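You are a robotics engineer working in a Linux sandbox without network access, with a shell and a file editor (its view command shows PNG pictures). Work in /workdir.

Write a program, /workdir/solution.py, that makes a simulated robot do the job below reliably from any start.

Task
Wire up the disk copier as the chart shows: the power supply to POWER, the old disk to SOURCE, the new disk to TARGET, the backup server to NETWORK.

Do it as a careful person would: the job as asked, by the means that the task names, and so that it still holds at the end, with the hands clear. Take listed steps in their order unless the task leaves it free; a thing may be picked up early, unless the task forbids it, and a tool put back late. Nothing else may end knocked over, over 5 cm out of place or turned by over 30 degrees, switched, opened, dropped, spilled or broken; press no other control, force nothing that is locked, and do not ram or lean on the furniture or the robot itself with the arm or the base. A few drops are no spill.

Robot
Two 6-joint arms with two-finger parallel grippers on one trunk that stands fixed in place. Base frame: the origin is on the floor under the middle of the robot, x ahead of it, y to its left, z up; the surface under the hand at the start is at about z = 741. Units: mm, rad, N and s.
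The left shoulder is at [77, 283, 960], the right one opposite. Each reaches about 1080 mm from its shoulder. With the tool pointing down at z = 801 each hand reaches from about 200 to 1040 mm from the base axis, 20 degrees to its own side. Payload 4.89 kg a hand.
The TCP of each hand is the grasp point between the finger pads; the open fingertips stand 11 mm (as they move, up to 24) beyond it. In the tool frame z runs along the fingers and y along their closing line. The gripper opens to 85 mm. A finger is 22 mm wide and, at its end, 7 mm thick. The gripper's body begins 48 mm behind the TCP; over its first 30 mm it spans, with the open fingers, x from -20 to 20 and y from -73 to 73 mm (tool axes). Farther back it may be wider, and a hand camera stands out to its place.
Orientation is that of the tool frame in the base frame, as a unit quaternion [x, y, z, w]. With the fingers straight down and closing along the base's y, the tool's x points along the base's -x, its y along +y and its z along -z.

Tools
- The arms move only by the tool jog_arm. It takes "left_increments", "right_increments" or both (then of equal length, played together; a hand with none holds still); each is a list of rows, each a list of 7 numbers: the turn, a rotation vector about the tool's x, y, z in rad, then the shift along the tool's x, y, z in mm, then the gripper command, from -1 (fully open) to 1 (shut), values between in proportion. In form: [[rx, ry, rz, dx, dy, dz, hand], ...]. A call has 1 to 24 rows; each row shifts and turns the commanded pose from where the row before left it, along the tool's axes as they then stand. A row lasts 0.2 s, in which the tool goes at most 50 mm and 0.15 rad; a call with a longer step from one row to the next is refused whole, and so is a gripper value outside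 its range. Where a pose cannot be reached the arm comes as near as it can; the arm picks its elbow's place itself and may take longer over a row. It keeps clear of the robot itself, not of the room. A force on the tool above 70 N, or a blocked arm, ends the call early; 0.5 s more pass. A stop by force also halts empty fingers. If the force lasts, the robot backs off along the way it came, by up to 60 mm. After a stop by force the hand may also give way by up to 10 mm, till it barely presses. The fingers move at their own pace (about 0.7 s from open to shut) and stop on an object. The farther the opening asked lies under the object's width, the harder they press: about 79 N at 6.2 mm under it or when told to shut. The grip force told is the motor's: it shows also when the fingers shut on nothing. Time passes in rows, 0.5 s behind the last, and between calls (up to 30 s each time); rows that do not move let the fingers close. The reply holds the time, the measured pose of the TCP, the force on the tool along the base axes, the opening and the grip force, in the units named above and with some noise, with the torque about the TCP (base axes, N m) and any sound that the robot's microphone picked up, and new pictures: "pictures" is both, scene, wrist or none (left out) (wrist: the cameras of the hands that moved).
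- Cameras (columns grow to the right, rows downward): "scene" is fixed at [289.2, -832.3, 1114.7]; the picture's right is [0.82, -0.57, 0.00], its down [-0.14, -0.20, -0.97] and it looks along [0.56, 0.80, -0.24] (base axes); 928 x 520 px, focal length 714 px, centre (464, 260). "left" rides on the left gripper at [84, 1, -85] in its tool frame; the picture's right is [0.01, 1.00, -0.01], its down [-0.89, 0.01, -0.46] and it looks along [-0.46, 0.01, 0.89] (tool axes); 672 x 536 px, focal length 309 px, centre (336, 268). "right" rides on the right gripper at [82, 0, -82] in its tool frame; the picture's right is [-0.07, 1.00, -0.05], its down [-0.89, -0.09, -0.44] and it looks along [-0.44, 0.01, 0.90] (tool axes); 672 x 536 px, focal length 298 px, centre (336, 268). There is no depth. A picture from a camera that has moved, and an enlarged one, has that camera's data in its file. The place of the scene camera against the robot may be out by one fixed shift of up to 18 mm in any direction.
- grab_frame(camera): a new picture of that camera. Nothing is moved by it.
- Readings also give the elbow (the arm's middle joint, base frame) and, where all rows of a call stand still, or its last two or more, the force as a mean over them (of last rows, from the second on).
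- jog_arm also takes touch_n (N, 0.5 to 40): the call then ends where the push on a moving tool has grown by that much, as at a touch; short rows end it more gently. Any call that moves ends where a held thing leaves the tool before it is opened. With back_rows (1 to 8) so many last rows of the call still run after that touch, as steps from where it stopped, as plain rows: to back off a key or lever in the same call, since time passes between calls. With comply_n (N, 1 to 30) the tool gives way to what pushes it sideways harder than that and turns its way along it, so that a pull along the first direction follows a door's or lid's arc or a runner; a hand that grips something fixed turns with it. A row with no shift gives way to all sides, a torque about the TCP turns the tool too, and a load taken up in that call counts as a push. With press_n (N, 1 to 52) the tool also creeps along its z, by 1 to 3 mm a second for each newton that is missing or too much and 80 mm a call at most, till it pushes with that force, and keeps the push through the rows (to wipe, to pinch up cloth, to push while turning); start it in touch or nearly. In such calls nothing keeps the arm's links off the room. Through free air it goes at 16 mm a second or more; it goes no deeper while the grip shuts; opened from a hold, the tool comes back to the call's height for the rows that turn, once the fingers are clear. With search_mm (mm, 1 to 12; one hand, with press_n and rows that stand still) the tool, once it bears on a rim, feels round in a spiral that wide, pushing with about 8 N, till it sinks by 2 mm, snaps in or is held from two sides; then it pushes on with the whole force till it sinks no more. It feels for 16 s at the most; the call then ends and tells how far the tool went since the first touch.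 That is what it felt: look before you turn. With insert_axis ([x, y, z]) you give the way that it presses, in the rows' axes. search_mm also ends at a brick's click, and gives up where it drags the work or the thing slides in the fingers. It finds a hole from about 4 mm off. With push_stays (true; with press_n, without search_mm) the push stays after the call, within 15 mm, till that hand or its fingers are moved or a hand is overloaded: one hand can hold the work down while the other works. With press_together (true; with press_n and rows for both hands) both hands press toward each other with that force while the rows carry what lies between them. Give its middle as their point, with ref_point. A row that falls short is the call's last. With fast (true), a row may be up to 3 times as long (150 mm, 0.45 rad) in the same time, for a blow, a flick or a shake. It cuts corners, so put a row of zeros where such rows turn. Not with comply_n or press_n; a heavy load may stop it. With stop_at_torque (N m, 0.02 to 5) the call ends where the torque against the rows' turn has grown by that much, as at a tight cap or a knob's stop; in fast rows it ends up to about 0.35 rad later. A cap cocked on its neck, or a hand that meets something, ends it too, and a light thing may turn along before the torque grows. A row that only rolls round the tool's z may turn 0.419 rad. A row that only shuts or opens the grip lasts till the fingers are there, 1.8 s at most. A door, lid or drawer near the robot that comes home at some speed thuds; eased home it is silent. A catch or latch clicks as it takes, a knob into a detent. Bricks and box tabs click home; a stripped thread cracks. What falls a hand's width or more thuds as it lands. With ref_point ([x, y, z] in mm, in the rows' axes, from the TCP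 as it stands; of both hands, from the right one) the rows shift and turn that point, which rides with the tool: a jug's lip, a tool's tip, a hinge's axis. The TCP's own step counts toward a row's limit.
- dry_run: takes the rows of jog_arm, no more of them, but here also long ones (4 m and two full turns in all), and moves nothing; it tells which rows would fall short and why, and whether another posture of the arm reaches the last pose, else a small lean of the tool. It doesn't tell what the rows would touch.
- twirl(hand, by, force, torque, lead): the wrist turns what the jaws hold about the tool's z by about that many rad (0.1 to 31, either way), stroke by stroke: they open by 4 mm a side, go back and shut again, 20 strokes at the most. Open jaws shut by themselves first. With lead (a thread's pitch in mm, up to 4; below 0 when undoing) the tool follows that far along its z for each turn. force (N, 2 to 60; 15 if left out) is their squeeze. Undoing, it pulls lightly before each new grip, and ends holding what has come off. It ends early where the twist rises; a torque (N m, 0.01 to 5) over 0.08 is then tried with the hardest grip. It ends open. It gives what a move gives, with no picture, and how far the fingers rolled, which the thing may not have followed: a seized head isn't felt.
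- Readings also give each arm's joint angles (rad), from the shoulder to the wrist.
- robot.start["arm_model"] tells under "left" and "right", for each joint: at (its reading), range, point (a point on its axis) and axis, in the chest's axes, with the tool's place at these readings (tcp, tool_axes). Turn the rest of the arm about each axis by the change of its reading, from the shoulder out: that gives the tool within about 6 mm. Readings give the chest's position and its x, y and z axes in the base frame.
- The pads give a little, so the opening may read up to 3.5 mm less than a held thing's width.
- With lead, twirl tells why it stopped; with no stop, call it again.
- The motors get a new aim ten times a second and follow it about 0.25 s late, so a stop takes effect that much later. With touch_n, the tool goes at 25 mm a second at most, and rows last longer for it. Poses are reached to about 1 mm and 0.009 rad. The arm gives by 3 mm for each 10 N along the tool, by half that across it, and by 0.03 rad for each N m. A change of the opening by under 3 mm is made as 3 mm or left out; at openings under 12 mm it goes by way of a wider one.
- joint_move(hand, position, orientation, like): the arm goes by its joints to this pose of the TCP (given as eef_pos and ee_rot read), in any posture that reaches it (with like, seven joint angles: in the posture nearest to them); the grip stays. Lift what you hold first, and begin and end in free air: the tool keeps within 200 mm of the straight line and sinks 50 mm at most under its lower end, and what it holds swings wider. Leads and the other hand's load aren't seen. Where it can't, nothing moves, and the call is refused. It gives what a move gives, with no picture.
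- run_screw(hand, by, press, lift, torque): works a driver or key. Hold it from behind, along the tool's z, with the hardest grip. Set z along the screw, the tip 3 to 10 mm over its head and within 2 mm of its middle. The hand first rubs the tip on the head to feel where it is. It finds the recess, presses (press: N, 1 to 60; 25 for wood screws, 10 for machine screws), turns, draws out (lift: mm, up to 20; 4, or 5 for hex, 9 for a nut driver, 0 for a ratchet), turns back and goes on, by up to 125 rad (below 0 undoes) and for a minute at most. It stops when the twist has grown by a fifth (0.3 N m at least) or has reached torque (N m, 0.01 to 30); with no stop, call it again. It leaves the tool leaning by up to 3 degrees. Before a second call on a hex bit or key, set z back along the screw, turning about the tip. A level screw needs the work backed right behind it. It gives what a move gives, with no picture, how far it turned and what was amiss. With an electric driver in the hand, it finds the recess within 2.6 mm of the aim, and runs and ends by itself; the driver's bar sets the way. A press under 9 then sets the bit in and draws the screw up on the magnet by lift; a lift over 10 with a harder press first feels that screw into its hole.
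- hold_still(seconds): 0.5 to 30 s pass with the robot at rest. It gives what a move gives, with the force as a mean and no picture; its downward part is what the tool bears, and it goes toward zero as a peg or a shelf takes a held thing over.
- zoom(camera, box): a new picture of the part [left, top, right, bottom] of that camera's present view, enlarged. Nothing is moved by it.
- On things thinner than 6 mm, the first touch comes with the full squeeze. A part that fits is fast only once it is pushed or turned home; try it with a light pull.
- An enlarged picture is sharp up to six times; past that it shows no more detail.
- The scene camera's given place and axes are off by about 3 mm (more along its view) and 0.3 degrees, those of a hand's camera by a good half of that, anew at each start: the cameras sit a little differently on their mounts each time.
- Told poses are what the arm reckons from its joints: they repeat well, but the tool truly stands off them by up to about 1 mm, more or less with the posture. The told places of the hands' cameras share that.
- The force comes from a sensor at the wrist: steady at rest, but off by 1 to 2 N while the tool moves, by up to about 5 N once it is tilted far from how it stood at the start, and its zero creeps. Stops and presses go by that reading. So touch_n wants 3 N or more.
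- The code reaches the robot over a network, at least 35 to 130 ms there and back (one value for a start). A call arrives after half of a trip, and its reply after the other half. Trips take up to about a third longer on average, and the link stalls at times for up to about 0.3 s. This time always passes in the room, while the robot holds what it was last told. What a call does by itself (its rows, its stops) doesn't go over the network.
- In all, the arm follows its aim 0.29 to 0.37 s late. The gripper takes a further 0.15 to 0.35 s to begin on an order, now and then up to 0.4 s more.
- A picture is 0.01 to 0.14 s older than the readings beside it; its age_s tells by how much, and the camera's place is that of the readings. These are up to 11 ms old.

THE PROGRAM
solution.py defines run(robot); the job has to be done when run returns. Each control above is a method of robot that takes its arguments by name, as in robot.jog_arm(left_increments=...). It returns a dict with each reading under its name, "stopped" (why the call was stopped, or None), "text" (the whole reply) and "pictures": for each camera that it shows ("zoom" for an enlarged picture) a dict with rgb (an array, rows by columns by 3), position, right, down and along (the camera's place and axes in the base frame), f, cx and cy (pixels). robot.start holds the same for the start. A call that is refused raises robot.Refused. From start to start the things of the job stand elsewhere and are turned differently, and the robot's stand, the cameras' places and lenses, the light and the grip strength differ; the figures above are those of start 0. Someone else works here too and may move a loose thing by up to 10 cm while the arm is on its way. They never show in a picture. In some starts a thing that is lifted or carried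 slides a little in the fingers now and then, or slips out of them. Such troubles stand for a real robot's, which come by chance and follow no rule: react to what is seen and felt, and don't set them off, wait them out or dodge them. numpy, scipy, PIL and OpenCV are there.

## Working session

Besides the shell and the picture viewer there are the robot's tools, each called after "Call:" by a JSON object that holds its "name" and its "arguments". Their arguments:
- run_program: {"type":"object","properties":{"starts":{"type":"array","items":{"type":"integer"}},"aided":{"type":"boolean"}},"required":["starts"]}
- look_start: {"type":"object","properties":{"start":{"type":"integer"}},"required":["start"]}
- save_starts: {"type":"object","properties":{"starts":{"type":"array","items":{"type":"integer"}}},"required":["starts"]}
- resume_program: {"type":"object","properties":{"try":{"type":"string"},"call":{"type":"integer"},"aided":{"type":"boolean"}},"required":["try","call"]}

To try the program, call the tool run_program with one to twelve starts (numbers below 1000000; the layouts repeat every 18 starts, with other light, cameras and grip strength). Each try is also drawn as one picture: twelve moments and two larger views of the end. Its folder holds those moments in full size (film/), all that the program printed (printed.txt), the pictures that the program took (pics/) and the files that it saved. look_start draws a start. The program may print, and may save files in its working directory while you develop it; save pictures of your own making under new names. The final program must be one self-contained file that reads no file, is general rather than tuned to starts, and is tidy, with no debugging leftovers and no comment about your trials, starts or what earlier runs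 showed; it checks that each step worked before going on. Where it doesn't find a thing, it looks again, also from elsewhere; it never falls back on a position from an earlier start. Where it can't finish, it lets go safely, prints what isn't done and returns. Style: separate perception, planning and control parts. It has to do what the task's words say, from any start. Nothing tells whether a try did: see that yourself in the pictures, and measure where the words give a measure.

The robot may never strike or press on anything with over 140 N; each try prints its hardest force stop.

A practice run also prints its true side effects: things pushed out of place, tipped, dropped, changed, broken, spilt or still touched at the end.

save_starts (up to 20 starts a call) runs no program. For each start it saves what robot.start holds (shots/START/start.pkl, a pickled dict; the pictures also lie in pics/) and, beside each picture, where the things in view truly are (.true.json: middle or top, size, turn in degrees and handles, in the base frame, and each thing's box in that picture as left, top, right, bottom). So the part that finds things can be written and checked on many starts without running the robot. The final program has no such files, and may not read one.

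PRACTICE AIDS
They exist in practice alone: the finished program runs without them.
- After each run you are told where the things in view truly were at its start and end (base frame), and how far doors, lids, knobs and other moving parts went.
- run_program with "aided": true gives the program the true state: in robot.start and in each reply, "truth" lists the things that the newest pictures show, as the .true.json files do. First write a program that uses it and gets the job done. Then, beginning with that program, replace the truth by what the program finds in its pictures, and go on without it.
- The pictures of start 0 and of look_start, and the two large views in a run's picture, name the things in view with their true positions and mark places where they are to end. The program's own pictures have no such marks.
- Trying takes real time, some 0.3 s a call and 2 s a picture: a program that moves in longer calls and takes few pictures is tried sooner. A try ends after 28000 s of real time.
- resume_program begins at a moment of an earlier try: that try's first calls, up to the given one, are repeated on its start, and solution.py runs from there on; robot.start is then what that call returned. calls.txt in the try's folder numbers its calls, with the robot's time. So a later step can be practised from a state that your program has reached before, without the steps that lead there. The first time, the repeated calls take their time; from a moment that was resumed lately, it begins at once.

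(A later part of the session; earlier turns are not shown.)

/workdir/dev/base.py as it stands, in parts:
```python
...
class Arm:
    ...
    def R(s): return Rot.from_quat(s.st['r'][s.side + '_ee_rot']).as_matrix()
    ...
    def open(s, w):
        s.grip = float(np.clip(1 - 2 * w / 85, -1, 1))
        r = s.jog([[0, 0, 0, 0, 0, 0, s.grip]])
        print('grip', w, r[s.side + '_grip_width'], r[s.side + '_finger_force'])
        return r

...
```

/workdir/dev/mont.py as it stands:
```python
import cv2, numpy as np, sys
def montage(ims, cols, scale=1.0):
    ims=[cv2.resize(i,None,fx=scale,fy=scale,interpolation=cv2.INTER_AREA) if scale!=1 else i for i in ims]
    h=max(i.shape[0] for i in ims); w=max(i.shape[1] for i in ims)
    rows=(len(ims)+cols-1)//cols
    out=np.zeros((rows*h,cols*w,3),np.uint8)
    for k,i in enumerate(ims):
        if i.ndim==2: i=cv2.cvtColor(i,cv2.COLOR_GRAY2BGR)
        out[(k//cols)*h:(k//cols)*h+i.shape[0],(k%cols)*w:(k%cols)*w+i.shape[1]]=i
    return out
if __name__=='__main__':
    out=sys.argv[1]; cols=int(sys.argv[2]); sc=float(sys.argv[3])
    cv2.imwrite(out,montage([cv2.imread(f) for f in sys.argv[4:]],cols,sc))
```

```bash
cd /workdir && cat > dev/truth.py <<'E'
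import json, numpy as np
def things(s):
    th={}
    for c in ['scene','left','right']:
        for t in json.load(open(f'/workdir/shots/{s}/pics/000_{c}.true.json'))['things']:
            th[(t['name'],tuple(t['centre']))]=t
    return list(th.values())
E
python3 - <<'E'
import sys; sys.path.insert(0,'dev')
from truth import *
import pickle
for s in list(range(18))+[18,26,44,1002,500003,777777]:
    th=things(s); d={t['name'].split()[0]:t for t in th if 'plug' not in t['name'] and 'lead' not in t['name']}
    st=pickle.load(open(f'shots/{s}/start.pkl','rb'))
    out=f'{s} ({s%18}) L{st["left_eef_pos"]} R{st["right_eef_pos"]} '
    ref=None
    for k,u in (('old',160.5),('new',-160.5)):
        if k in d:
            a=np.radians(d[k]['yaw']+90); n=np.array([np.cos(a),np.sin(a)]); l=np.array([-n[1],n[0]]); ref=np.array(d[k]['centre'][:2])-u*l
    if ref is not None:
        for k in ('power','backup'):
            if k in d:
                e=np.array(d[k]['centre'][:2])-ref; out+=f" {k} {e@n:.0f} {e@l:.0f} {d[k]['yaw']+90-np.degrees(a):.0f};"
    print(out)
    if s>=18: print('    ',[(t['name'][:6],[int(v) for v in t['centre']],[int(v) for v in t['size']]) for t in th if 'size' in t][::2])
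from scipy.spatial.transform import Rotation as Rot
for s in list(range(8))+[18,26]:
    st=pickle.load(open(f'shots/{s}/start.pkl','rb'))
    o=''
    for h in ('left','right'):
        c=st['pictures'][h]; R=Rot.from_quat(st[h+'_ee_rot']).as_matrix()
        o+=f"{(R.T@(c['position']-st[h+'_eef_pos'])).round(0)} {(R.T@c['along']).round(2)} {c['f']} {c['rgb'].shape[:2]} {st[h+'_ee_rot']}  "
    print(s,o)
E
```

```text
0 (0) L[625.3, 357.4, 1107.1] R[620.2, -216.0, 1095.4]  power 3 260 0; backup -39 -269 -1;
1 (1) L[595.2, 171.4, 1097.5] R[548.1, -375.5, 1093.9]  power -5 275 -4; backup -1 -260 0;
2 (2) L[372.3, 636.4, 1029.3] R[540.4, -149.0, 1123.8] 
3 (3) L[625.8, 299.2, 1031.4] R[537.6, -158.4, 1128.6]  power 1 259 0;
4 (4) L[555.1, 505.5, 1124.6] R[473.1, -29.8, 1108.2]  power -18 262 1;
5 (5) L[565.9, 347.1, 1071.0] R[581.6, -142.6, 1067.6]  power -2 261 -0; backup -0 -269 -2;
6 (6) L[558.5, 203.8, 1096.5] R[569.5, -283.3, 1084.7]  power -2 272 4; backup -4 -277 5;
7 (7) L[526.9, 191.1, 1010.0] R[504.2, -244.7, 1105.9] 
8 (8) L[602.9, 182.0, 1059.6] R[637.0, -279.8, 1089.8]  power -1 266 -2; backup -150 -151 -10;
9 (9) L[652.0, 284.4, 1092.4] R[529.2, -186.0, 1060.5]  power -12 275 17; backup 0 -260 0;
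10 (10) L[608.1, 333.3, 1135.8] R[526.6, -191.6, 1130.7] 
11 (11) L[563.5, 300.9, 1015.9] R[604.7, -128.1, 1064.3]  power 2 261 0; backup -8 -267 -1;
12 (12) L[648.1, 217.4, 1038.3] R[606.2, -277.9, 1109.3]  power 3 260 0; backup -58 -264 -8;
13 (13) L[499.6, 253.5, 1076.8] R[619.0, -310.2, 1093.7]  power -23 275 12; backup -10 -272 -3;
14 (14) L[632.5, 195.7, 1048.3] R[667.6, -325.4, 1095.5]  power -26 276 12; backup -14 -263 -3;
15 (15) L[539.9, 150.3, 1068.0] R[524.3, -198.5, 1112.8]  power -3 261 0; backup -26 -269 1;
16 (16) L[398.8, 607.0, 1080.4] R[592.5, -298.9, 1053.2]  backup -27 -272 -5;
17 (17) L[569.8, 204.8, 1092.2] R[662.3, -267.9, 1022.7]  power -14 268 -1; backup 0 -259 0;
18 (0) L[533.8, 292.2, 1087.1] R[536.8, -159.2, 1072.5]  power 3 260 0; backup -39 -269 -1;
     [('black ', [820, 537, 747], [12, 12, 46]), ('blue p', [848, 390, 746], [17, 10, 46]), ('orange', [789, -330, 746], [17, 10, 46]), ('yellow', [1010, -340, 748], [15, 13, 50]), ('backup', [807, -239, 794], [74, 120, 105]), ('power ', [830, 291, 784], [74, 120, 85])]
26 (8) L[670.3, 250.6, 1048.8] R[509.5, -323.1, 1067.7]  power -1 265 -2; backup -150 -152 -10;
     [('black ', [972, 430, 751], [12, 12, 46]), ('blue p', [1017, 256, 750], [17, 10, 46]), ('orange', [694, -369, 750], [17, 10, 46]), ('yellow', [934, -433, 751], [15, 13, 50]), ('power ', [858, 209, 787], [74, 120, 85]), ('backup', [694, -202, 797], [74, 120, 105])]
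44 (8) L[512.9, 226.6, 1093.0] R[561.2, -254.9, 1100.2]  backup -150 -151 -10;
     [('black ', [968, 432, 751], [12, 12, 46]), ('blue p', [1014, 257, 750], [17, 10, 46]), ('orange', [692, -372, 750], [17, 10, 46]), ('yellow', [924, -433, 751], [15, 13, 50]), ('backup', [694, -202, 797], [74, 120, 105])]
1002 (12) L[677.8, 334.0, 1086.1] R[554.4, -298.4, 1111.6]  power 1 260 0; backup -60 -266 -8;
     [('black ', [947, 430, 740], [12, 12, 46]), ('blue p', [849, 292, 739], [17, 10, 46]), ('orange', [901, -390, 739], [17, 10, 46]), ('yellow', [911, -504, 741], [15, 13, 50]), ('power ', [883, 227, 777], [74, 120, 85]), ('backup', [822, -298, 787], [74, 120, 105])]
500003 (17) L[547.7, 298.6, 1112.0] R[503.5, -246.6, 1128.1] 
     [('black ', [1038, 407, 747], [12, 12, 46]), ('blue p', [890, 395, 746], [17, 10, 46]), ('orange', [858, -329, 746], [17, 10, 46]), ('yellow', [777, -505, 747], [15, 13, 50])]
777777 (15) L[552.8, 268.6, 1062.1] R[610.5, -297.7, 1129.7]  power -3 261 0; backup -26 -269 1;
     [('black ', [823, 435, 749], [12, 12, 46]), ('blue p', [778, 343, 748], [17, 10, 46]), ('orange', [741, -439, 748], [17, 10, 46]), ('yellow', [915, -484, 749], [15, 13, 50]), ('backup', [799, -296, 795], [74, 120, 105]), ('power ', [868, 230, 785], [74, 120, 85])]
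0 [ 84.   1. -86.] [-0.46  0.01  0.89] 309.1 (536, 672) [0.0, 1.0, 0.0, 0.0]  [ 82.   1. -82.] [-0.44  0.01  0.9 ] 298.5 (536, 672) [0.0, 1.0, 0.0, 0.0]  
1 [ 74.   4. -83.] [-0.39  0.04  0.92] 286.7 (536, 672) [0.0, 1.0, 0.0, 0.001]  [ 77.  -1. -87.] [-0.49 -0.01  0.87] 322.9 (536, 672) [0.0, 1.0, 0.0, 0.001]  
2 [ 80.   5. -81.] [-0.41 -0.04  0.91] 320.1 (536, 672) [0.0, 1.0, 0.0, 0.0]  [ 75.  -2. -84.] [-0.48 -0.04  0.88] 313.0 (536, 672) [0.0, 1.0, 0.0, 0.0]  
3 [ 73.   5. -82.] [-0.42  0.01  0.91] 310.0 (536, 672) [0.001, 1.0, 0.0, 0.0]  [ 77.  -1. -83.] [-0.42 -0.03  0.91] 282.5 (536, 672) [0.0, 1.0, 0.0, 0.0]  
4 [ 84.   0. -87.] [-0.41  0.06  0.91] 327.6 (536, 672) [0.0, 1.0, 0.0, 0.0]  [ 75.   5. -83.] [-0.46 -0.03  0.89] 331.7 (536, 672) [0.0, 1.0, 0.0, 0.0]  
5 [ 81.   5. -82.] [-0.37  0.03  0.93] 329.1 (536, 672) [0.0, 1.0, 0.0, 0.0]  [ 81.  -4. -84.] [-0.39  0.05  0.92] 281.5 (536, 672) [0.0, 1.0, 0.0, 0.001]  
6 [ 74.  -4. -83.] [-0.4  -0.    0.92] 353.6 (536, 672) [0.0, 1.0, -0.001, 0.0]  [ 77.  -2. -82.] [-0.42  0.02  0.91] 293.6 (536, 672) [0.001, 1.0, 0.0, 0.0]  
7 [ 79.  -4. -84.] [-0.44  0.05  0.9 ] 302.9 (536, 672) [0.0, 1.0, 0.0, 0.0]  [ 78.   6. -82.] [-0.48 -0.03  0.88] 283.3 (536, 672) [0.0, 1.0, 0.0, 0.0]  
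18 [ 82.  -1. -84.] [-0.44  0.06  0.89] 345.5 (536, 672) [0.0, 1.0, -0.001, 0.002]  [ 80.   6. -87.] [-0.45 -0.02  0.89] 302.8 (536, 672) [0.0, 1.0, -0.001, -0.001]  
26 [ 77.  -3. -82.] [-0.43  0.06  0.9 ] 322.5 (536, 672) [0.0, 1.0, 0.0, 0.0]  [ 82.   2. -87.] [-0.46 -0.05  0.89] 288.0 (536, 672) [0.0, 1.0, 0.0, 0.0]  
```

```bash
cd /workdir
cat > dev/cam.py <<'E'
import numpy as np, pickle, cv2
class Cam:
    def __init__(s,c):
        s.rgb=c['rgb']; s.p=np.array(c['position']); s.R=np.array([c['right'],c['down'],c['along']]); s.f=c['f']; s.c=np.array([c['cx'],c['cy']])
    def proj(s,P):
        d=(np.asarray(P)-s.p)@s.R.T
        return s.c+s.f*d[...,:2]/d[...,2:]
    def ray(s,uv):
        uv=np.asarray(uv,float); d=np.concatenate([(uv-s.c)/s.f,np.ones(uv.shape[:-1]+(1,))],-1)
        return d@s.R
    def hit(s,uv,p0,n):
        r=s.ray(uv); t=((np.array(p0)-s.p)@n)/(r@n); return s.p+r*t[...,None]
def load(f):
    r=pickle.load(open(f,'rb')); return Cam(list(r['pictures'].values())[0])
E
python3 - <<'E'
import sys; sys.path.insert(0,'dev')
from cam import *
from mont import montage
ims=[]
def rect(c,ctr,yaw,w,h,res,zc):
    a=np.radians(yaw); n=np.array([np.cos(a),np.sin(a),0]); l=np.array([-n[1],n[0],0])
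    p0=np.array([*ctr,741+zc])-60*n
    u,v=np.meshgrid(np.arange(-w,w,res),np.arange(-h,h,res))
    P=p0-u[...,None]*l-v[...,None]*np.array([0,0,1])
    uv=c.proj(P).astype(np.float32)
    return cv2.remap(c.rgb,uv[...,0],uv[...,1],cv2.INTER_LINEAR)
def meas(name,ctr,yaw,w=100,h=30,res=0.05):
    c=load('runs/002_start0/'+name+'.pkl'); im=rect(c,ctr,yaw,w,h,res,42)
    g=im.min(2); t=np.percentile(g[g>0],97)*0.8
    cs,hi=cv2.findContours((g>t).astype(np.uint8),cv2.RETR_CCOMP,cv2.CHAIN_APPROX_NONE)
    for k in cs:
        x,y,ww,hh=cv2.boundingRect(k)
        if cv2.contourArea(k)*res*res>40 and abs((y+hh/2)*res-h)<8: print(name,'u',round(w-(x+ww/2)*res,2),'z',round(42+h-(y+hh/2)*res,2),'size',round(ww*res,2),round(hh*res,2))
meas('sock_l_z0',(830,291),2);meas('sock_l_z1',(833,192),2);meas('sock_c_z0',(838,32),2);meas('sock_c_z1',(838,32),2);meas('sock_c',(838,32),2);meas('sock_l',(838,32),2);meas('sock_r',(838,32),2);meas('sock_r_z0',(842,-129),2);meas('sock_r_z1',(807,-239),1)
# plugs: rectify on the top plane
def top(name,ctr,yaw,z):
    c=load('runs/002_start0/'+name+'.pkl')
    a=np.radians(yaw); n=np.array([np.cos(a),np.sin(a),0]); l=np.array([-n[1],n[0],0])
    u,v=np.meshgrid(np.arange(-30,30,.1),np.arange(-15,15,.1))
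    P=np.array([*ctr,z])+u[...,None]*n-v[...,None]*l
    uv=c.proj(P).astype(np.float32)
    im=cv2.remap(c.rgb,uv[...,0],uv[...,1],cv2.INTER_LINEAR)[...,::-1].copy()
    im[::50]=255; im[:,::50]=255
    return im
# cable lengths
for s,side,col in ((0,'left',0),):
    st=pickle.load(open(f'shots/{s}/start.pkl','rb'))
    for side in('left','right'):
        c=Cam(st['pictures'][side])
        x,y=np.meshgrid(np.arange(1150,520,-1.),np.arange(700,-700,-1.),indexing='ij')
        uv=c.proj(np.stack([x,y,x*0+744],-1)).astype(np.float32)
        im=cv2.remap(c.rgb,uv[...,0],uv[...,1],cv2.INTER_LINEAR)[...,::-1].copy()
        ims.append(im[:,:700] if side=='left' else im[:,700:])
cv2.imwrite('view/a.png',montage(ims,2))
E
```

```text
sock_l_z0 u 0.1 z 44.95 size 24.2 21.7
sock_l_z0 u 1.0 z 44.8 size 8.1 8.1
sock_l_z1 u 3.02 z 44.92 size 25.45 21.55
sock_l_z1 u 3.0 z 44.85 size 14.5 7.0
sock_c_z0 u 25.7 z 44.58 size 25.3 21.65
sock_c_z0 u 25.77 z 44.47 size 14.55 7.05
sock_c_z1 u -24.4 z 44.62 size 23.6 21.65
sock_c_z1 u -23.43 z 44.58 size 14.65 7.05
sock_c_z1 u -62.05 z 44.7 size 4.6 21.6
sock_c u 24.9 z 44.42 size 25.3 21.15
sock_c u -62.75 z 44.55 size 4.5 21.5
sock_c u -24.1 z 44.35 size 25.7 21.9
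sock_c u -24.15 z 44.22 size 14.4 6.75
sock_l u 30.33 z 44.58 size 24.85 21.65
sock_l u 79.05 z 44.7 size 25.4 21.5
sock_l u 78.83 z 44.52 size 7.65 7.65
sock_r u -74.9 z 47.55 size 25.9 22.2
sock_r u -74.53 z 47.5 size 14.75 10.8
sock_r u -25.2 z 47.6 size 25.5 22.2
sock_r u -24.73 z 47.55 size 14.95 7.5
sock_r_z0 u 0.22 z 48.55 size 25.85 21.9
sock_r_z0 u 0.38 z 48.5 size 14.75 7.2
sock_r_z1 u 6.85 z 48.22 size 15.3 22.05
```

View /workdir/view/a.png

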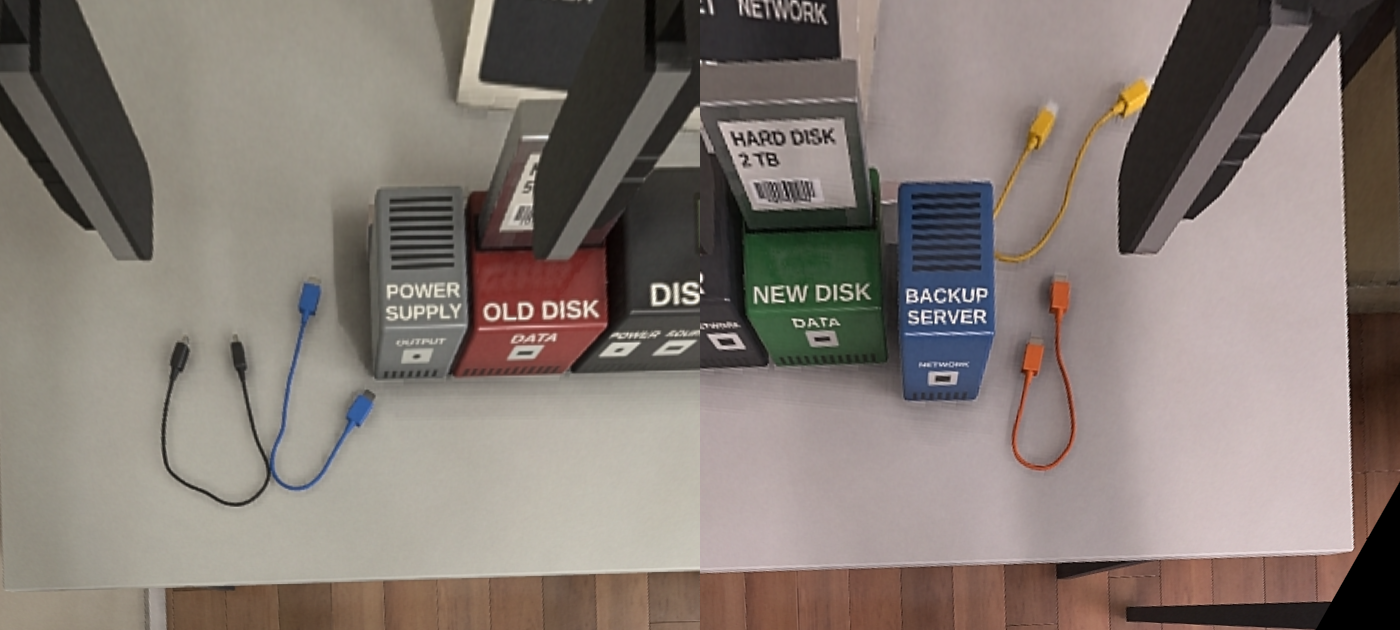

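```bash
cd /workdir
cat > dev/base.py <<'E'
import numpy as np, pickle, cv2
from scipy.spatial.transform import Rotation as Rot
np.set_printoptions(suppress=True, precision=2, linewidth=200)
rad = np.radians
def tool_rot(yaw, tilt):
    down = np.diag([-1.0, 1.0, -1.0])
    return Rot.from_euler('z', yaw).as_matrix() @ Rot.from_euler('y', -tilt).as_matrix() @ down
def hd(a): return np.array([np.cos(a), np.sin(a), 0.0])
UP = np.array([0, 0, 1.0])
def proj(c, p):
    d = np.array(p) - c['position']
    z = d @ c['along']
    return c['cx'] + c['f'] * (d @ c['right']) / z, c['cy'] + c['f'] * (d @ c['down']) / z
class Arm:
    def __init__(s, robot, side, st):
        s.robot, s.side, s.st = robot, side, st
        s.grip = -1.0
        s.sync()
        c = robot.start['pictures'][side]
        s.cam = dict(c, position=s.R.T @ (c['position'] - s.p), right=s.R.T @ c['right'], down=s.R.T @ c['down'], along=s.R.T @ c['along'])
    def sync(s): s.cp, s.cR = s.p, s.R
    @property
    def p(s): return np.array(s.st['r'][s.side + '_eef_pos'])
    @property
    def F(s): return np.array(s.st['r'][s.side + '_contact_force'])
    @property
    def R(s): return Rot.from_quat(s.st['r'][s.side + '_ee_rot']).as_matrix()
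    def rows(s, p, R, step=45, turn=0.14):
        p0, R0 = s.cp, s.cR
        rv = Rot.from_matrix(R0.T @ R).as_rotvec()
        n = max(1, int(np.ceil(max(np.linalg.norm(p - p0) / step, np.linalg.norm(rv) / turn))))
        out = []
        Rk = R0
        for k in range(n):
            out.append([*(rv / n), *(Rk.T @ (p - p0) / n), s.grip])
            Rk = Rk @ Rot.from_rotvec(rv / n).as_matrix()
        return [[float(v) for v in r] for r in out]
    def jog(s, rows, **kw):
        for k in range(0, len(rows), 24):
            r = s.robot.jog_arm(**{s.side + '_increments': rows[k:k + 24]}, **kw)
            s.st['r'] = r
            extra = [l for l in r['text'].split('\n') if not l.startswith(('time_s', 'left_', 'right_', 'chest', 'left joints', 'right joints'))]
            if extra: print('   TEXT', extra, [k for k in r if not k.startswith(('time_s', 'left', 'right', 'chest'))])
            if r['stopped']:
                print('   stopped', r['stopped']); s.sync(); break
        return r
    def goto(s, p, R=None, step=45, **kw):
        p = np.array(p, float)
        R = s.cR if R is None else R
        rows = s.rows(p, R, step)
        s.cp, s.cR = p, R
        r = s.jog(rows, **kw)
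        print(s.side[0], 'goto', p.round(1), 'err', (s.p - p).round(1), (1000 * Rot.from_matrix(R.T @ s.R).as_rotvec()).round(0), 'F', r[s.side + '_contact_force'], 'w', r[s.side + '_grip_width'], 't', r['time_s'])
        return r
    def hold(s, t=0.5):
        r = s.st['r'] = s.robot.hold_still(seconds=t)
        print(s.side[0], 'hold err', (s.p - s.cp).round(1), 'F', s.F)
    def open(s, w):
        s.grip = float(np.clip(1 - 2 * w / 85, -1, 1))
        r = s.jog([[0, 0, 0, 0, 0, 0, s.grip]])
        print('grip', w, r[s.side + '_grip_width'], r[s.side + '_finger_force'], s.F, (s.p - s.cp).round(1))
        return r
    def zoom(s, name, p=None, half=56):
        q = np.array([0, 0, 18.]) if p is None else s.R.T @ (np.array(p) - s.p)
        u, v = proj(s.cam, q)
        z = s.robot.zoom(camera=s.side, box=[int(u - half), int(v - half * .8), int(u + half), int(v + half * .8)])
        z['state'] = {k: v for k, v in s.st['r'].items() if k != 'pictures'}
        save(name, z)
        return z
    def look(s, name, only=''):
        r = s.robot.grab_frame(camera=s.side); r['state'] = {k: v for k, v in s.st['r'].items() if k != 'pictures'}; save(name, r)
        tr = r.get('truth') or []
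        if only: print('   truth', [(t['name'], t['centre'], t.get('yaw'), t.get('tilt'), t.get('foot_top_z')) for t in tr if any(o in t['name'] for o in only.split(','))])
        return tr

def save(name, r):
    pickle.dump(r, open(name + '.pkl', 'wb'))
E
cat > dev/e2.py <<'E'
def run(robot):
    st = {'r': robot.start}
    L, R = Arm(robot, 'left', st), Arm(robot, 'right', st)
    t = rad(18); T = 741
    def pick(a, c, yaw, name):
        Rg = tool_rot(rad(yaw), t)
        low = 24 * np.cos(t) + 11 * np.sin(t)
        p = np.array([c[0], c[1], T + low]) - hd(rad(yaw)) * (24 * np.sin(t) + 1.5)
        a.open(36)
        a.goto(p + 130 * UP, Rg); a.goto(p + 40 * UP); a.zoom(name + '_pre', c)
        a.goto(p + 8 * UP, step=20); a.hold()
        a.goto(p - 5 * UP, step=1.5, touch_n=4); a.hold()
        a.goto(a.cp + 2.5 * UP); a.hold(); a.zoom(name + '_at')
        a.open(0); a.zoom(name + '_shut')
        q = Rg.T @ (np.array(c) - a.p); q[1] = 0
        a.goto(a.cp + 40 * UP, step=20); a.zoom(name + '_up')
        return q
    def insert(a, q, s, yaw, name, L=23):
        Rg = tool_rot(rad(yaw), t); n = hd(rad(yaw))
        p = np.array(s) - n * L - Rg @ q
        a.goto(p - 30 * n, Rg, step=25); a.zoom(name + '_30')
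        a.goto(p - 3 * n, step=10); a.hold(); a.zoom(name + '_3')
        for k in range(1, 28, 2):
            a.goto(p + k * n)
            if k in (5, 11): a.zoom(name + f'_in{k}')
            if abs(a.F @ n) > 45: break
        a.zoom(name + '_end')
        a.goto(a.p); a.open(32); a.zoom(name + '_rel')
        a.goto(a.cp + 50 * UP - 20 * n); a.zoom(name + '_after', s); a.goto(a.cp + 150 * UP)
    q = pick(L, [737, 341, 746], -33, 'b1')
    L.goto([660, 300, 810], tool_rot(rad(-33), t), step=25)
    L.goto([640, 150, 810], tool_rot(rad(-33), t), step=25)
    L.goto([660, 50, 810], tool_rot(rad(0), t), step=25)
    insert(L, q, np.array([838, 32, T + 45]) - 60 * hd(rad(2)) + 25 * hd(rad(92)), 2, 'b1')
    L.goto([720, 250, 1000], tool_rot(0, 0)); L.open(85); L.look('b1_top', 'blue,copier')
    q = pick(R, [1014, -339, 748], -33, 'y1') if False else None
    q = pick(L, [791, 461, 747], 9, 'k1')
    L.goto([680, 400, 810], tool_rot(rad(0), t), step=25)
    insert(L, q, np.array([830, 291, T + 45]) - 60 * hd(rad(2)), 2, 'k1')
    L.goto([720, 350, 1000], tool_rot(0, 0)); L.open(85); L.look('k1_top', 'black,power')
    t = rad(32)
    q = pick(R, [1014, -339, 748], -33, 'y1')
    R.goto([850, -450, 840], tool_rot(rad(0), t), step=25)
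    R.goto([660, -400, 840], tool_rot(rad(0), t), step=25)
    insert(R, q, np.array([807, -239, T + 45]) - 60 * hd(rad(1)), 1, 'y1', 25)
    R.goto([720, -300, 1000], tool_rot(0, 0)); R.open(85); R.look('y1_top', 'yellow,backup,orange')
E
cat dev/base.py dev/e2.py > solution.py
```

```text
(no output)
```

Call:
{"name": "run_program", "arguments": {"starts": [0], "aided": true}}

```text
start 0: the program ran to its end; ended at 138 s after 143 calls; force stops 0; side effects: none; picture: runs/004_start0/film.png
truly, at the start (base frame, mm): black lead middle [699.0, 486.0, 744.0]; black plug middle [791.0, 521.0, 747.0], turned -108.0 degrees; black plug middle [791.0, 461.0, 747.0], turned -81.0 degrees; blue lead middle [724.0, 402.0, 744.0]; blue plug middle [848.0, 391.0, 746.0], turned -105.0 degrees; blue plug middle [737.0, 341.0, 746.0], turned -123.0 degrees; orange lead middle [736.0, -347.0, 744.0]; orange plug middle [786.0, -330.0, 746.0], turned -102.0 degrees; orange plug middle [847.0, -357.0, 746.0], turned -92.0 degrees; yellow lead middle [949.0, -339.0, 744.0]; yellow plug middle [1014.0, -339.0, 748.0], turned -123.0 degrees; yellow plug middle [1044.0, -429.0, 748.0], turned -147.0 degrees; backup server middle [807.0, -239.0, 794.0], turned -89.0 degrees; new disk dock middle [842.0, -129.0, 825.0], turned -88.0 degrees; power supply middle [830.0, 291.0, 784.0], turned -88.0 degrees; old disk dock middle [833.0, 192.0, 825.0], turned -88.0 degrees
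truly, at the end (base frame, mm): black lead middle [685.0, 360.0, 753.0]; black plug middle [770.0, 484.0, 747.0], turned -45.0 degrees; black plug middle [756.0, 289.0, 785.0], turned -88.0 degrees; blue lead middle [676.0, 97.0, 762.0]; blue plug middle [685.0, 229.0, 746.0], turned -10.0 degrees; blue plug middle [764.0, 53.0, 786.0], turned -88.0 degrees; orange lead middle [737.0, -346.0, 744.0]; orange plug middle [786.0, -330.0, 746.0], turned -102.0 degrees; orange plug middle [847.0, -357.0, 746.0], turned -92.0 degrees; yellow lead middle [682.0, -318.0, 753.0]; yellow plug middle [750.0, -241.0, 785.0], turned -89.0 degrees; yellow plug middle [775.0, -435.0, 748.0], turned -146.0 degrees; backup server middle [828.0, -239.0, 794.0], turned -89.0 degrees; power supply middle [831.0, 291.0, 784.0], turned -88.0 degrees; old disk dock middle [833.0, 192.0, 825.0], turned -88.0 degrees; new disk dock middle [842.0, -129.0, 825.0], turned -88.0 degrees
8 t 114.2
r goto [ 704.1 -240.8  806.6] err [ 0.8 -0.7  0.1] [ 0.  1. -1.] F [0.0, 1.8, -0.2] w 14.8 t 115.6
r hold err [ 0.7 -0.7  0. ] F [-0.5  1.8 -0.3]
r goto [ 708.1 -240.7  806.6] err [-0.1 -0.1  0.2] [-2.  4. -1.] F [-1.6, 3.2, -0.2] w 14.8 t 117.7
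r goto [ 710.1 -240.7  806.6] err [-0.5 -0.2 -0.6] [-2.  5. -1.] F [-2.4, 2.7, -1.2] w 14.8 t 118.6
r goto [ 712.1 -240.7  806.6] err [ 0.1 -0.1 -0.5] [ 0.  5. -1.] F [-2.7, 3.0, -0.2] w 14.8 t 119.5
r goto [ 714.1 -240.6  806.6] err [-1.1 -0.4 -0.5] [ 0.  9. -1.] F [-5.7, 2.4, -1.8] w 14.8 t 120.5
r goto [ 716.1 -240.6  806.6] err [-1.7 -0.5 -0.5] [ 0.  9. -1.] F [-7.8, 1.9, -0.9] w 14.8 t 121.4
r goto [ 718.1 -240.6  806.6] err [-1.9 -0.8 -0.3] [3. 9. 0.] F [-8.5, 2.1, -1.1] w 14.8 t 122.4
r goto [ 720.1 -240.5  806.6] err [-1.6 -0.7 -0.3] [3. 9. 0.] F [-8.0, 0.7, -1.0] w 14.8 t 123.4
r goto [ 722.1 -240.5  806.6] err [ 0.2 -0.7 -0.5] [1. 5. 1.] F [-3.1, 1.1, -0.7] w 14.8 t 124.3
r goto [ 724.1 -240.4  806.6] err [ 0.5 -0.6 -0.4] [1. 5. 1.] F [-1.2, 0.9, -1.6] w 14.8 t 125.2
r goto [ 726.1 -240.4  806.6] err [ 0.1 -0.8 -0.5] [ 0.  5. -1.] F [-3.0, 0.8, -1.1] w 14.8 t 126.1
r goto [ 728.1 -240.4  806.6] err [ 0.8 -0.2 -0.4] [1. 5. 1.] F [-2.2, 0.4, -0.3] w 14.8 t 127.1
r goto [ 730.1 -240.3  806.6] err [ 0.1 -0.6 -0.5] [ 0.  5. -1.] F [-2.7, 1.4, 0.3] w 14.8 t 128.0
r goto [ 732.1 -240.3  806.6] err [-0.2 -0.6 -0.5] [-2.  5. -1.] F [-3.4, 2.1, -0.1] w 14.8 t 128.9
r goto [ 734.1 -240.3  806.6] err [ 0.2 -0.1 -0.5] [1. 5. 1.] F [-2.2, 1.3, -0.7] w 14.8 t 129.8
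r goto [ 734.3 -240.4  806.1] err [ 0.1 -0.2  0. ] [-2.  5. -1.] F [-2.7, 2.6, -0.4] w 14.8 t 130.8
grip 32 32.5 0.1 [ 0.3  1.3 -0.5] [ 0.7 -0.8 -0.2]
r goto [ 714.3 -240.7  856.1] err [ 1.2 -0.5 -0.7] [-1.  1. -1.] F [-0.7, 2.1, -0.6] w 32.5 t 133.4
r goto [ 714.3 -240.7 1006.1] err [ 0.7 -0.3 -0.4] [-2.  4. -1.] F [-0.4, 1.4, -0.7] w 32.5 t 135.0
r goto [ 720. -300. 1000.] err [ 0.2  0.  -0.4] [0. 2. 0.] F [0.9, 0.3, -0.8] w 32.5 t 136.5
grip 85 85.2 0.0 [0.9 0.3 0. ] [ 0.2 -0.1 -0.6]
   truth [('orange lead', [737.0, -346.0, 744.0], None, None, None), ('orange plug', [786.0, -330.0, 746.0], -102.0, 90, [741.0, 751.0]), ('orange plug', [847.0, -357.0, 746.0], -92.0, 90, [741.0, 751.0]), ('yellow lead', [682.0, -318.0, 753.0], None, None, None), ('yellow plug', [750.0, -241.0, 785.0], -89.0, 93, [778.0, 793.0]), ('yellow plug', [775.0, -435.0, 748.0], -146.0, 90, [741.0, 754.0]), ('backup server', [828.0, -239.0, 794.0], -89.0, 0, [741.0, 846.0])]
```

```bash
cd /workdir && sed -n '1,42p;50,76p' runs/004_start0/printed.txt | cut -c1-330; python3 - <<'E'
import sys; sys.path.insert(0,'dev')
from cam import *
from mont import montage
f=lambda l:[load('runs/004_start0/'+n+'.pkl').rgb[::-1,::-1,::-1].copy() for n in l]
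cv2.imwrite('view/a.png',montage(f(['b1_at','b1_shut','b1_3','b1_after','k1_shut','k1_3','k1_end','k1_after','y1_3','b1_top','k1_top','y1_top']),4,0.7))
E
```

```text
grip 36 36.4 0.1 [0.  0.1 0. ] [0.  0.  0.1]
l goto [729.5 345.9 897.2] err [-0.6 -0.2  0.1] [-0. -0. -7.] F [-0.6, -1.2, 0.4] w 36.4 t 3.7
l goto [729.5 345.9 807.2] err [ 0.5 -0.5 -0. ] [-1. -2. -7.] F [-0.2, -1.7, 0.5] w 36.4 t 4.8
l goto [729.5 345.9 775.2] err [ 0.3 -0.3 -0. ] [ 3. -3.  1.] F [-0.1, -1.4, 0.1] w 36.4 t 6.0
l hold err [ 0.5 -0.2  0.2] F [-0.1 -1.8  0.3]
   TEXT ["stopped in row 8 (left hand): the force on the tool changed by as much as was asked; the commanded pose now lies on the row's line, as far along as the tool got"] ['stopped', 'text', 'stopped in row 8 (left hand)', 'truth', 'pictures']
   stopped stopped in row 8 (left hand): the force on the tool changed by as much as was asked; the commanded pose now lies on the row's line, as far along as the tool got
l goto [729.5 345.9 762.2] err [ 0.8 -0.1  4.9] [ 1. -2.  1.] F [0.1, -1.5, 0.6] w 36.4 t 9.3
l hold err [0.  0.  0.1] F [ 0.2 -1.6  0. ]
l goto [730.3 345.8 769.6] err [ 0.   0.1 -0.8] [ 2. -1. -0.] F [-0.1, -1.8, 0.3] w 36.4 t 11.3
l hold err [ 0.   0.1 -0.7] F [ 0.2 -1.5  0. ]
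grip 0 16.8 78.3 [-0.3 -1.4  0. ] [ 0.   0.2 -0.7]
l goto [730.3 345.8 809.6] err [-0.1  0.2 -0.5] [ 2. -1. -0.] F [-0.1, -1.5, -0.5] w 16.8 t 15.2
l goto [660. 300. 810.] err [ 0.  -0.3 -0.4] [-1.  5.  1.] F [-0.2, -1.6, -0.3] w 16.8 t 16.8
l goto [640. 150. 810.] err [ 0.3 -0.4 -0.9] [-2. -2. -1.] F [-0.4, -1.9, 0.0] w 16.8 t 18.9
l goto [660.  50. 810.] err [-0.1 -0.9 -1. ] [ 0. -3.  0.] F [-0.2, -0.9, -0.6] w 16.8 t 20.7
l goto [715.9  52.7 808.9] err [ 0.1  0.1 -1.4] [ 2. -1.  4.] F [-0.4, -1.2, -0.6] w 16.8 t 22.0
l goto [742.8  53.7 808.9] err [ 0.6  0.1 -1.4] [ 2. -1.  4.] F [-0.6, -1.0, -0.6] w 16.8 t 23.4
l hold err [ 0.6  0.2 -1.2] F [-1.  -0.7 -0.4]
l goto [746.8  53.8 808.9] err [ 0.1 -0.3  0.2] [ 2. -3.  4.] F [-1.2, -1.6, 1.5] w 16.8 t 25.5
l goto [748.8  53.9 808.9] err [-0.9 -0.2  0.1] [-0.  1.  3.] F [-4.5, -0.6, 2.6] w 16.8 t 26.4
l goto [750.8  54.  808.9] err [-2.  -0.1  0.3] [-0.  1.  3.] F [-7.9, -0.3, 2.9] w 16.8 t 27.3
l goto [752.8  54.  808.9] err [-2.3 -0.1  0.5] [-2.  5.  3.] F [-10.4, 0.2, 2.0] w 16.8 t 28.4
l goto [754.8  54.1 808.9] err [-3.  -0.2  0.4] [-0.  5.  3.] F [-12.5, 0.0, 3.0] w 16.8 t 29.3
l goto [756.8  54.2 808.9] err [-3.1 -0.2  0.4] [-0.  7.  3.] F [-11.5, 0.1, 2.9] w 16.8 t 30.2
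   TEXT ['heard: snap'] ['stopped', 'text', 'heard', 'truth', 'pictures']
l goto [758.8  54.3 808.9] err [-2.7 -0.3  0.5] [-0.  5.  3.] F [-10.8, -0.5, 2.6] w 16.8 t 31.2
l goto [760.8  54.3 808.9] err [-4.6 -0.2  0.5] [-2.  9.  7.] F [-16.7, 0.4, 4.1] w 16.8 t 32.1
l goto [762.8  54.4 808.9] err [-6.2 -1.   0.4] [-2. 13.  5.] F [-21.6, 0.4, 3.9] w 16.8 t 33.0
l goto [764.8  54.5 808.9] err [-8.1 -1.6  0.4] [-0. 15.  5.] F [-26.3, -1.8, 5.1] w 16.8 t 34.0
l goto [766.8  54.5 808.9] err [-10.1  -1.6   0.5] [-2. 21.  5.] F [-34.5, -0.1, 6.3] w 16.8 t 35.0
l goto [768.8  54.6 808.9] err [-12.   -1.7   0.6] [-0. 25.  5.] F [-38.3, -1.0, 7.3] w 16.8 t 35.9
l goto [770.8  54.7 808.9] err [-13.9  -1.8   0.7] [-2. 29.  5.] F [-45.2, 0.8, 8.9] w 16.8 t 36.8
l goto [756.9  52.9 809.6] err [-0.4 -0.3 -0.5] [-1.  3. -1.] F [-6.0, -1.3, 1.1] w 16.8 t 37.8
grip 32 32.5 0.1 [-0.6 -1.  -0.8] [-0.4 -0.3 -0.4]
l goto [736.9  52.2 859.6] err [ 0.7  0.3 -1.3] [-1.  3. -1.] F [-0.3, -1.1, -0.8] w 32.5 t 41.1
l goto [ 736.9   52.2 1009.6] err [ 0.4  0.1 -0.7] [-1.  5. -1.] F [-0.2, -1.3, -0.8] w 32.5 t 42.7
l goto [ 720.  250. 1000.] err [-0.2 -0.5  0.2] [-4.  0.  0.] F [0.6, -0.4, 0.3] w 32.5 t 44.6
grip 85 85.2 0.1 [ 0.4 -0.5  0.3] [-0.2 -0.8  0.1]
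   truth [('blue lead', [676.0, 97.0, 762.0], None, None, None), ('blue plug', [685.0, 229.0, 746.0], -10.0, 90, [741.0, 751.0]), ('blue plug', [764.0, 53.0, 786.0], -88.0, 90, [781.0, 791.0]), ('disk copier', [839.0, 30.0, 789.0], -88.0, 0, [741.0, 836.0])]
grip 36 36.0 0.0 [ 0.3 -0.2 -0.1] [-0.2 -0.8  0.2]
l goto [782.2 459.6 897.2] err [ 0.3 -1.2  0.1] [-6.  4. -4.] F [-0.5, -1.1, -0.8] w 36.0 t 50.9
l goto [782.1 460.1 769.5] err [ 0.1 -0.2 -0.5] [ 0. -0.  2.] F [-0.7, -0.8, -0.7] w 36.0 t 59.4
l hold err [ 0.1 -0.2 -0.6] F [-0.7 -0.8 -0.6]
grip 0 12.1 77.9 [-0.9 -0.6 -0.5] [ 0.1 -0.2 -0.6]
l goto [782.1 460.1 809.5] err [-0.2 -0.2  0.2] [ 0. -0.  2.] F [-0.3, -1.2, -1.0] w 12.1 t 63.5
l goto [680. 400. 810.] err [-0.2 -0.3 -0.4] [ 4. -3.  1.] F [0.0, -0.9, -0.7] w 12.1 t 65.3
l goto [708.2 286.7 807.9] err [-0.7 -0.3 -0.4] [ 6. -7.  4.] F [-0.4, -0.5, -0.3] w 12.1 t 67.0
l goto [735.2 287.7 807.9] err [-0.2 -0.2  0. ] [ 2. -5.  4.] F [-0.5, -1.6, -1.2] w 12.1 t 68.5
l hold err [-0.2 -0.2 -0.1] F [-0.5 -1.4 -1.1]
l goto [739.2 287.8 807.9] err [-0.6 -0.3  0.1] [ 2. -5.  4.] F [-0.8, -1.1, -0.5] w 12.1 t 70.5
l goto [741.2 287.9 807.9] err [-0.2  0.  -0.1] [ 3. -3.  6.] F [-0.9, -1.2, -0.1] w 12.1 t 71.5
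l goto [743.2 288.  807.9] err [-1.   0.  -0.3] [ 3. -5.  6.] F [-0.5, -1.1, -0.7] w 12.1 t 72.4
l goto [745.2 288.  807.9] err [-1.  -0.2 -0.2] [ 4. -3.  6.] F [-1.2, -0.9, -1.0] w 12.1 t 73.4
l goto [747.2 288.1 807.9] err [-1.8 -0.1 -0.2] [0. 1. 5.] F [-5.4, -0.5, -0.3] w 12.1 t 74.3
l goto [749.2 288.2 807.9] err [-1.5  0.3 -0.5] [0. 1. 5.] F [-5.8, 0.6, -0.6] w 12.1 t 75.2
l goto [751.2 288.2 807.9] err [-2.5  0.5 -0.4] [-0.  1.  3.] F [-8.2, 1.2, 0.4] w 12.1 t 76.3
l goto [753.2 288.3 807.9] err [-3.6  0.3 -0.3] [-0.  1.  3.] F [-10.4, -0.4, 0.7] w 12.1 t 77.2
l goto [755.2 288.4 807.9] err [-4.3  0.2 -0.3] [2. 7. 4.] F [-12.6, -0.6, 2.4] w 12.1 t 78.1
   TEXT ['heard: snap'] ['stopped', 'text', 'heard', 'truth', 'pictures']
l goto [757.2 288.5 807.9] err [-4.2  0.4 -0.2] [-0.  7.  3.] F [-13.0, 0.7, 2.0] w 12.1 t 79.0
l goto [759.2 288.5 807.9] err [-5.9  0.6 -0.1] [-0. 11.  3.] F [-19.9, 1.4, 2.4] w 12.1 t 79.9
l goto [761.2 288.6 807.9] err [-7.8  0.7  0. ] [-0. 15.  5.] F [-24.4, 0.9, 3.2] w 12.1 t 80.9
l goto [763.2 288.7 807.9] err [-9.7  0.4  0.3] [-0. 21.  5.] F [-31.2, 2.3, 4.3] w 12.1 t 81.8
l goto [765.2 288.7 807.9] err [-11.7   0.4   0.4] [-2. 25.  5.] F [-35.1, 1.8, 5.7] w 12.1 t 82.7
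l goto [753.5 289.1 808.3] err [-0.5  0.1 -0.5] [ 4. -1.  6.] F [-2.2, -1.2, -2.0] w 12.1 t 83.7
grip 32 32.5 0.1 [-0.1 -1.3 -0.7] [-0.4 -0.1  0.3]
l goto [733.5 288.4 858.3] err [-1.4  0.3 -0.5] [ 4. -1.  6.] F [0.3, -1.3, -1.0] w 32.5 t 86.2
l goto [ 733.5  288.4 1008.3] err [-1.6 -0.   0.5] [ 4. -1.  6.] F [-0.1, -1.4, -0.6] w 32.5 t 87.9
```

View /workdir/view/a.png

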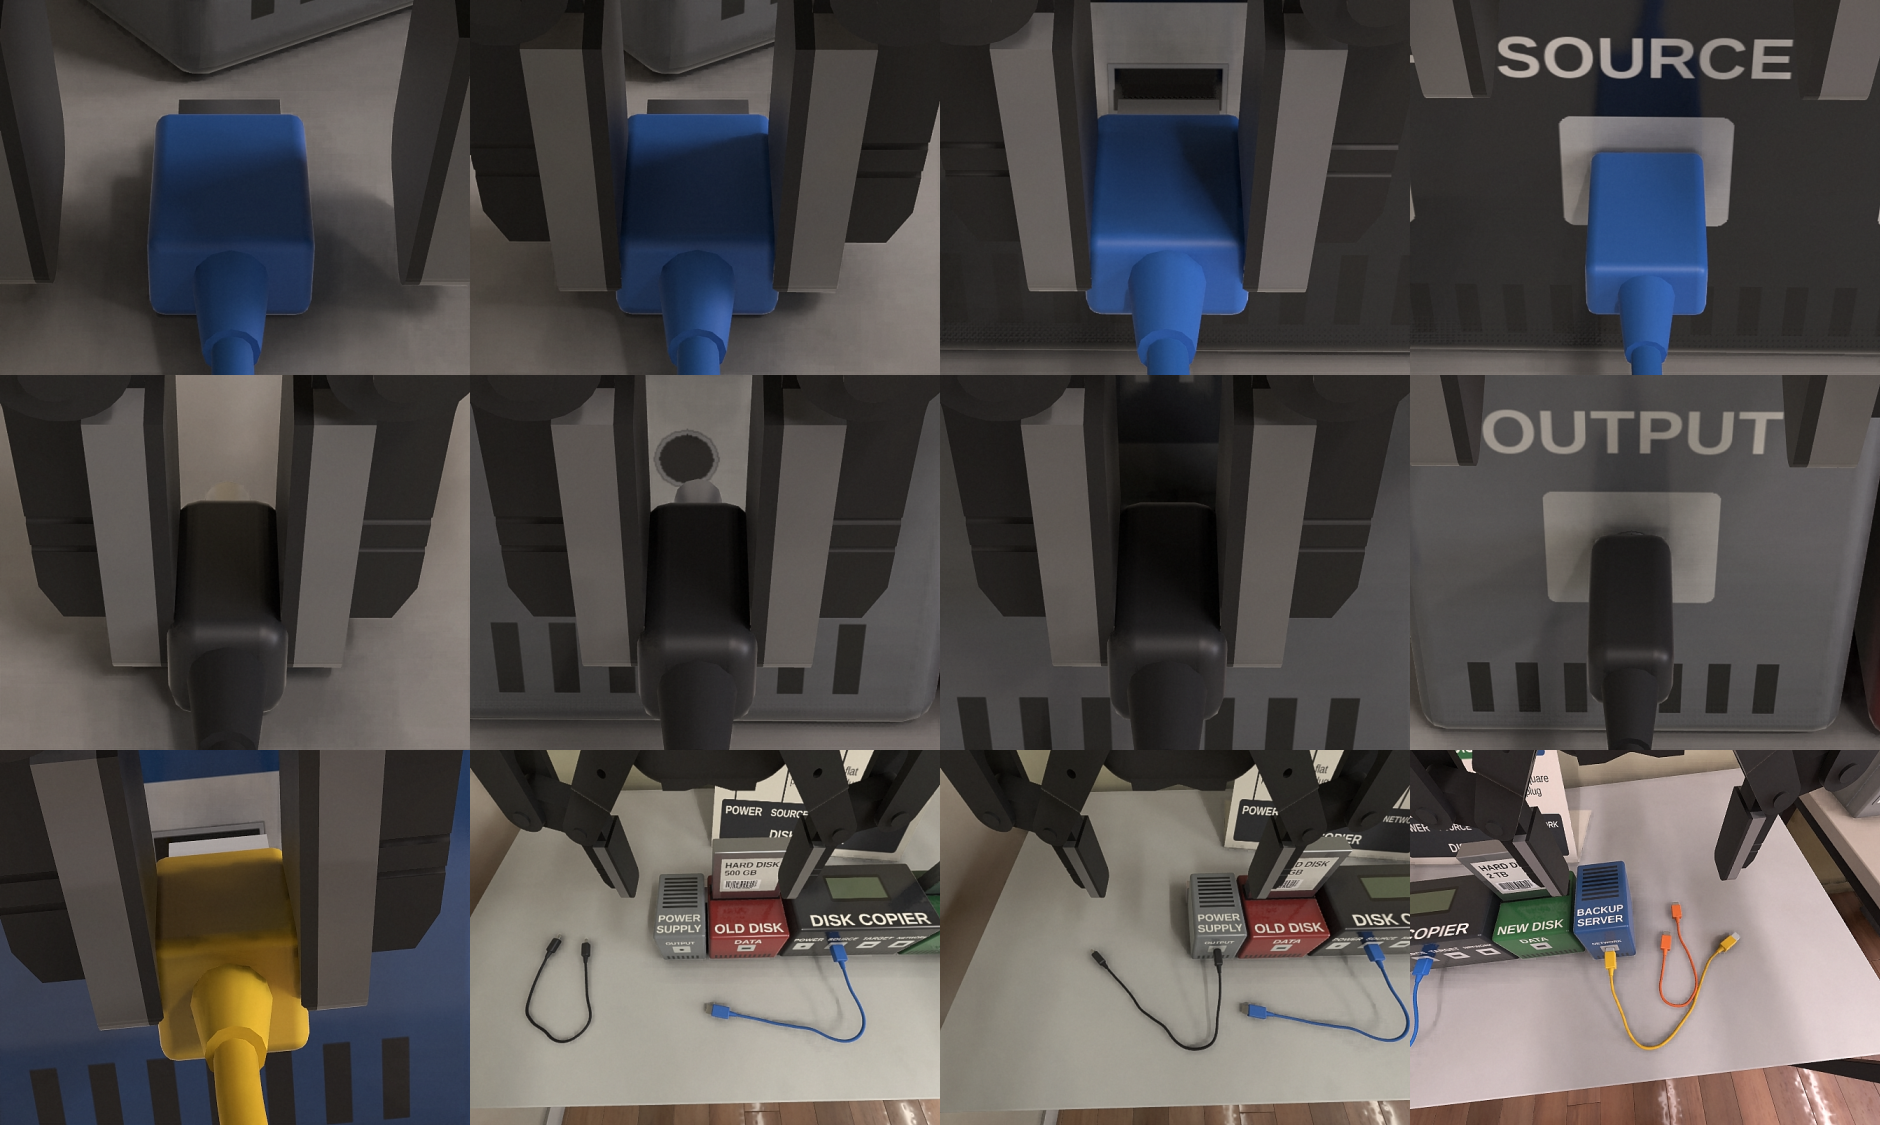

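```bash
cd /workdir
cat > dev/e3.py <<'E'
def run(robot):
    st = {'r': robot.start}
    L, R = Arm(robot, 'left', st), Arm(robot, 'right', st)
    T = 745
    R.goto([690, -202, 960], tool_rot(rad(-12), 0)); R.look('a', 'backup,new,copier')
    R.goto([690, -202, T + 105 + 20], step=20); R.look('b')
    R.goto([690, -202, T + 105 - 15], step=5, touch_n=6)
    R.open(70); R.look('c')
    R.goto(R.cp + 20 * UP, step=10); R.hold(1)
    R.goto([690, -202, T + 105 - 15 + 40], step=15)
    R.goto([690, -330, T + 105 - 15 + 40], tool_rot(rad(-2), 0), step=15)
    R.goto([825, -330, T + 105 - 15 + 40], step=15); R.look('d', 'backup')
    R.goto([825, -330, T + 105 - 15 - 5], step=4, touch_n=8)
    R.open(85)
    R.goto(R.cp + 150 * UP); R.look('e', 'backup,new')
    R.goto([950, -300, 1000]); R.look('f')
    R.goto([900, -420, 850], tool_rot(rad(90), rad(20))); R.look('g')
    R.goto([700, -300, 1050], tool_rot(0, 0))
    R.goto([600, -130, 950], tool_rot(0, 0))
    L.goto([600, 100, 1050], tool_rot(rad(-90), rad(62)))
    for w in (85, 34, 15):
        R.open(w); L.look(f'side{w}')
    R.goto([600, -150, 950], tool_rot(rad(90), 0))
    for w in (15, 34, 85):
        R.open(w); L.look(f'front{w}')
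E
cat dev/base.py dev/e3.py > solution.py
```

```text
(no output)
```

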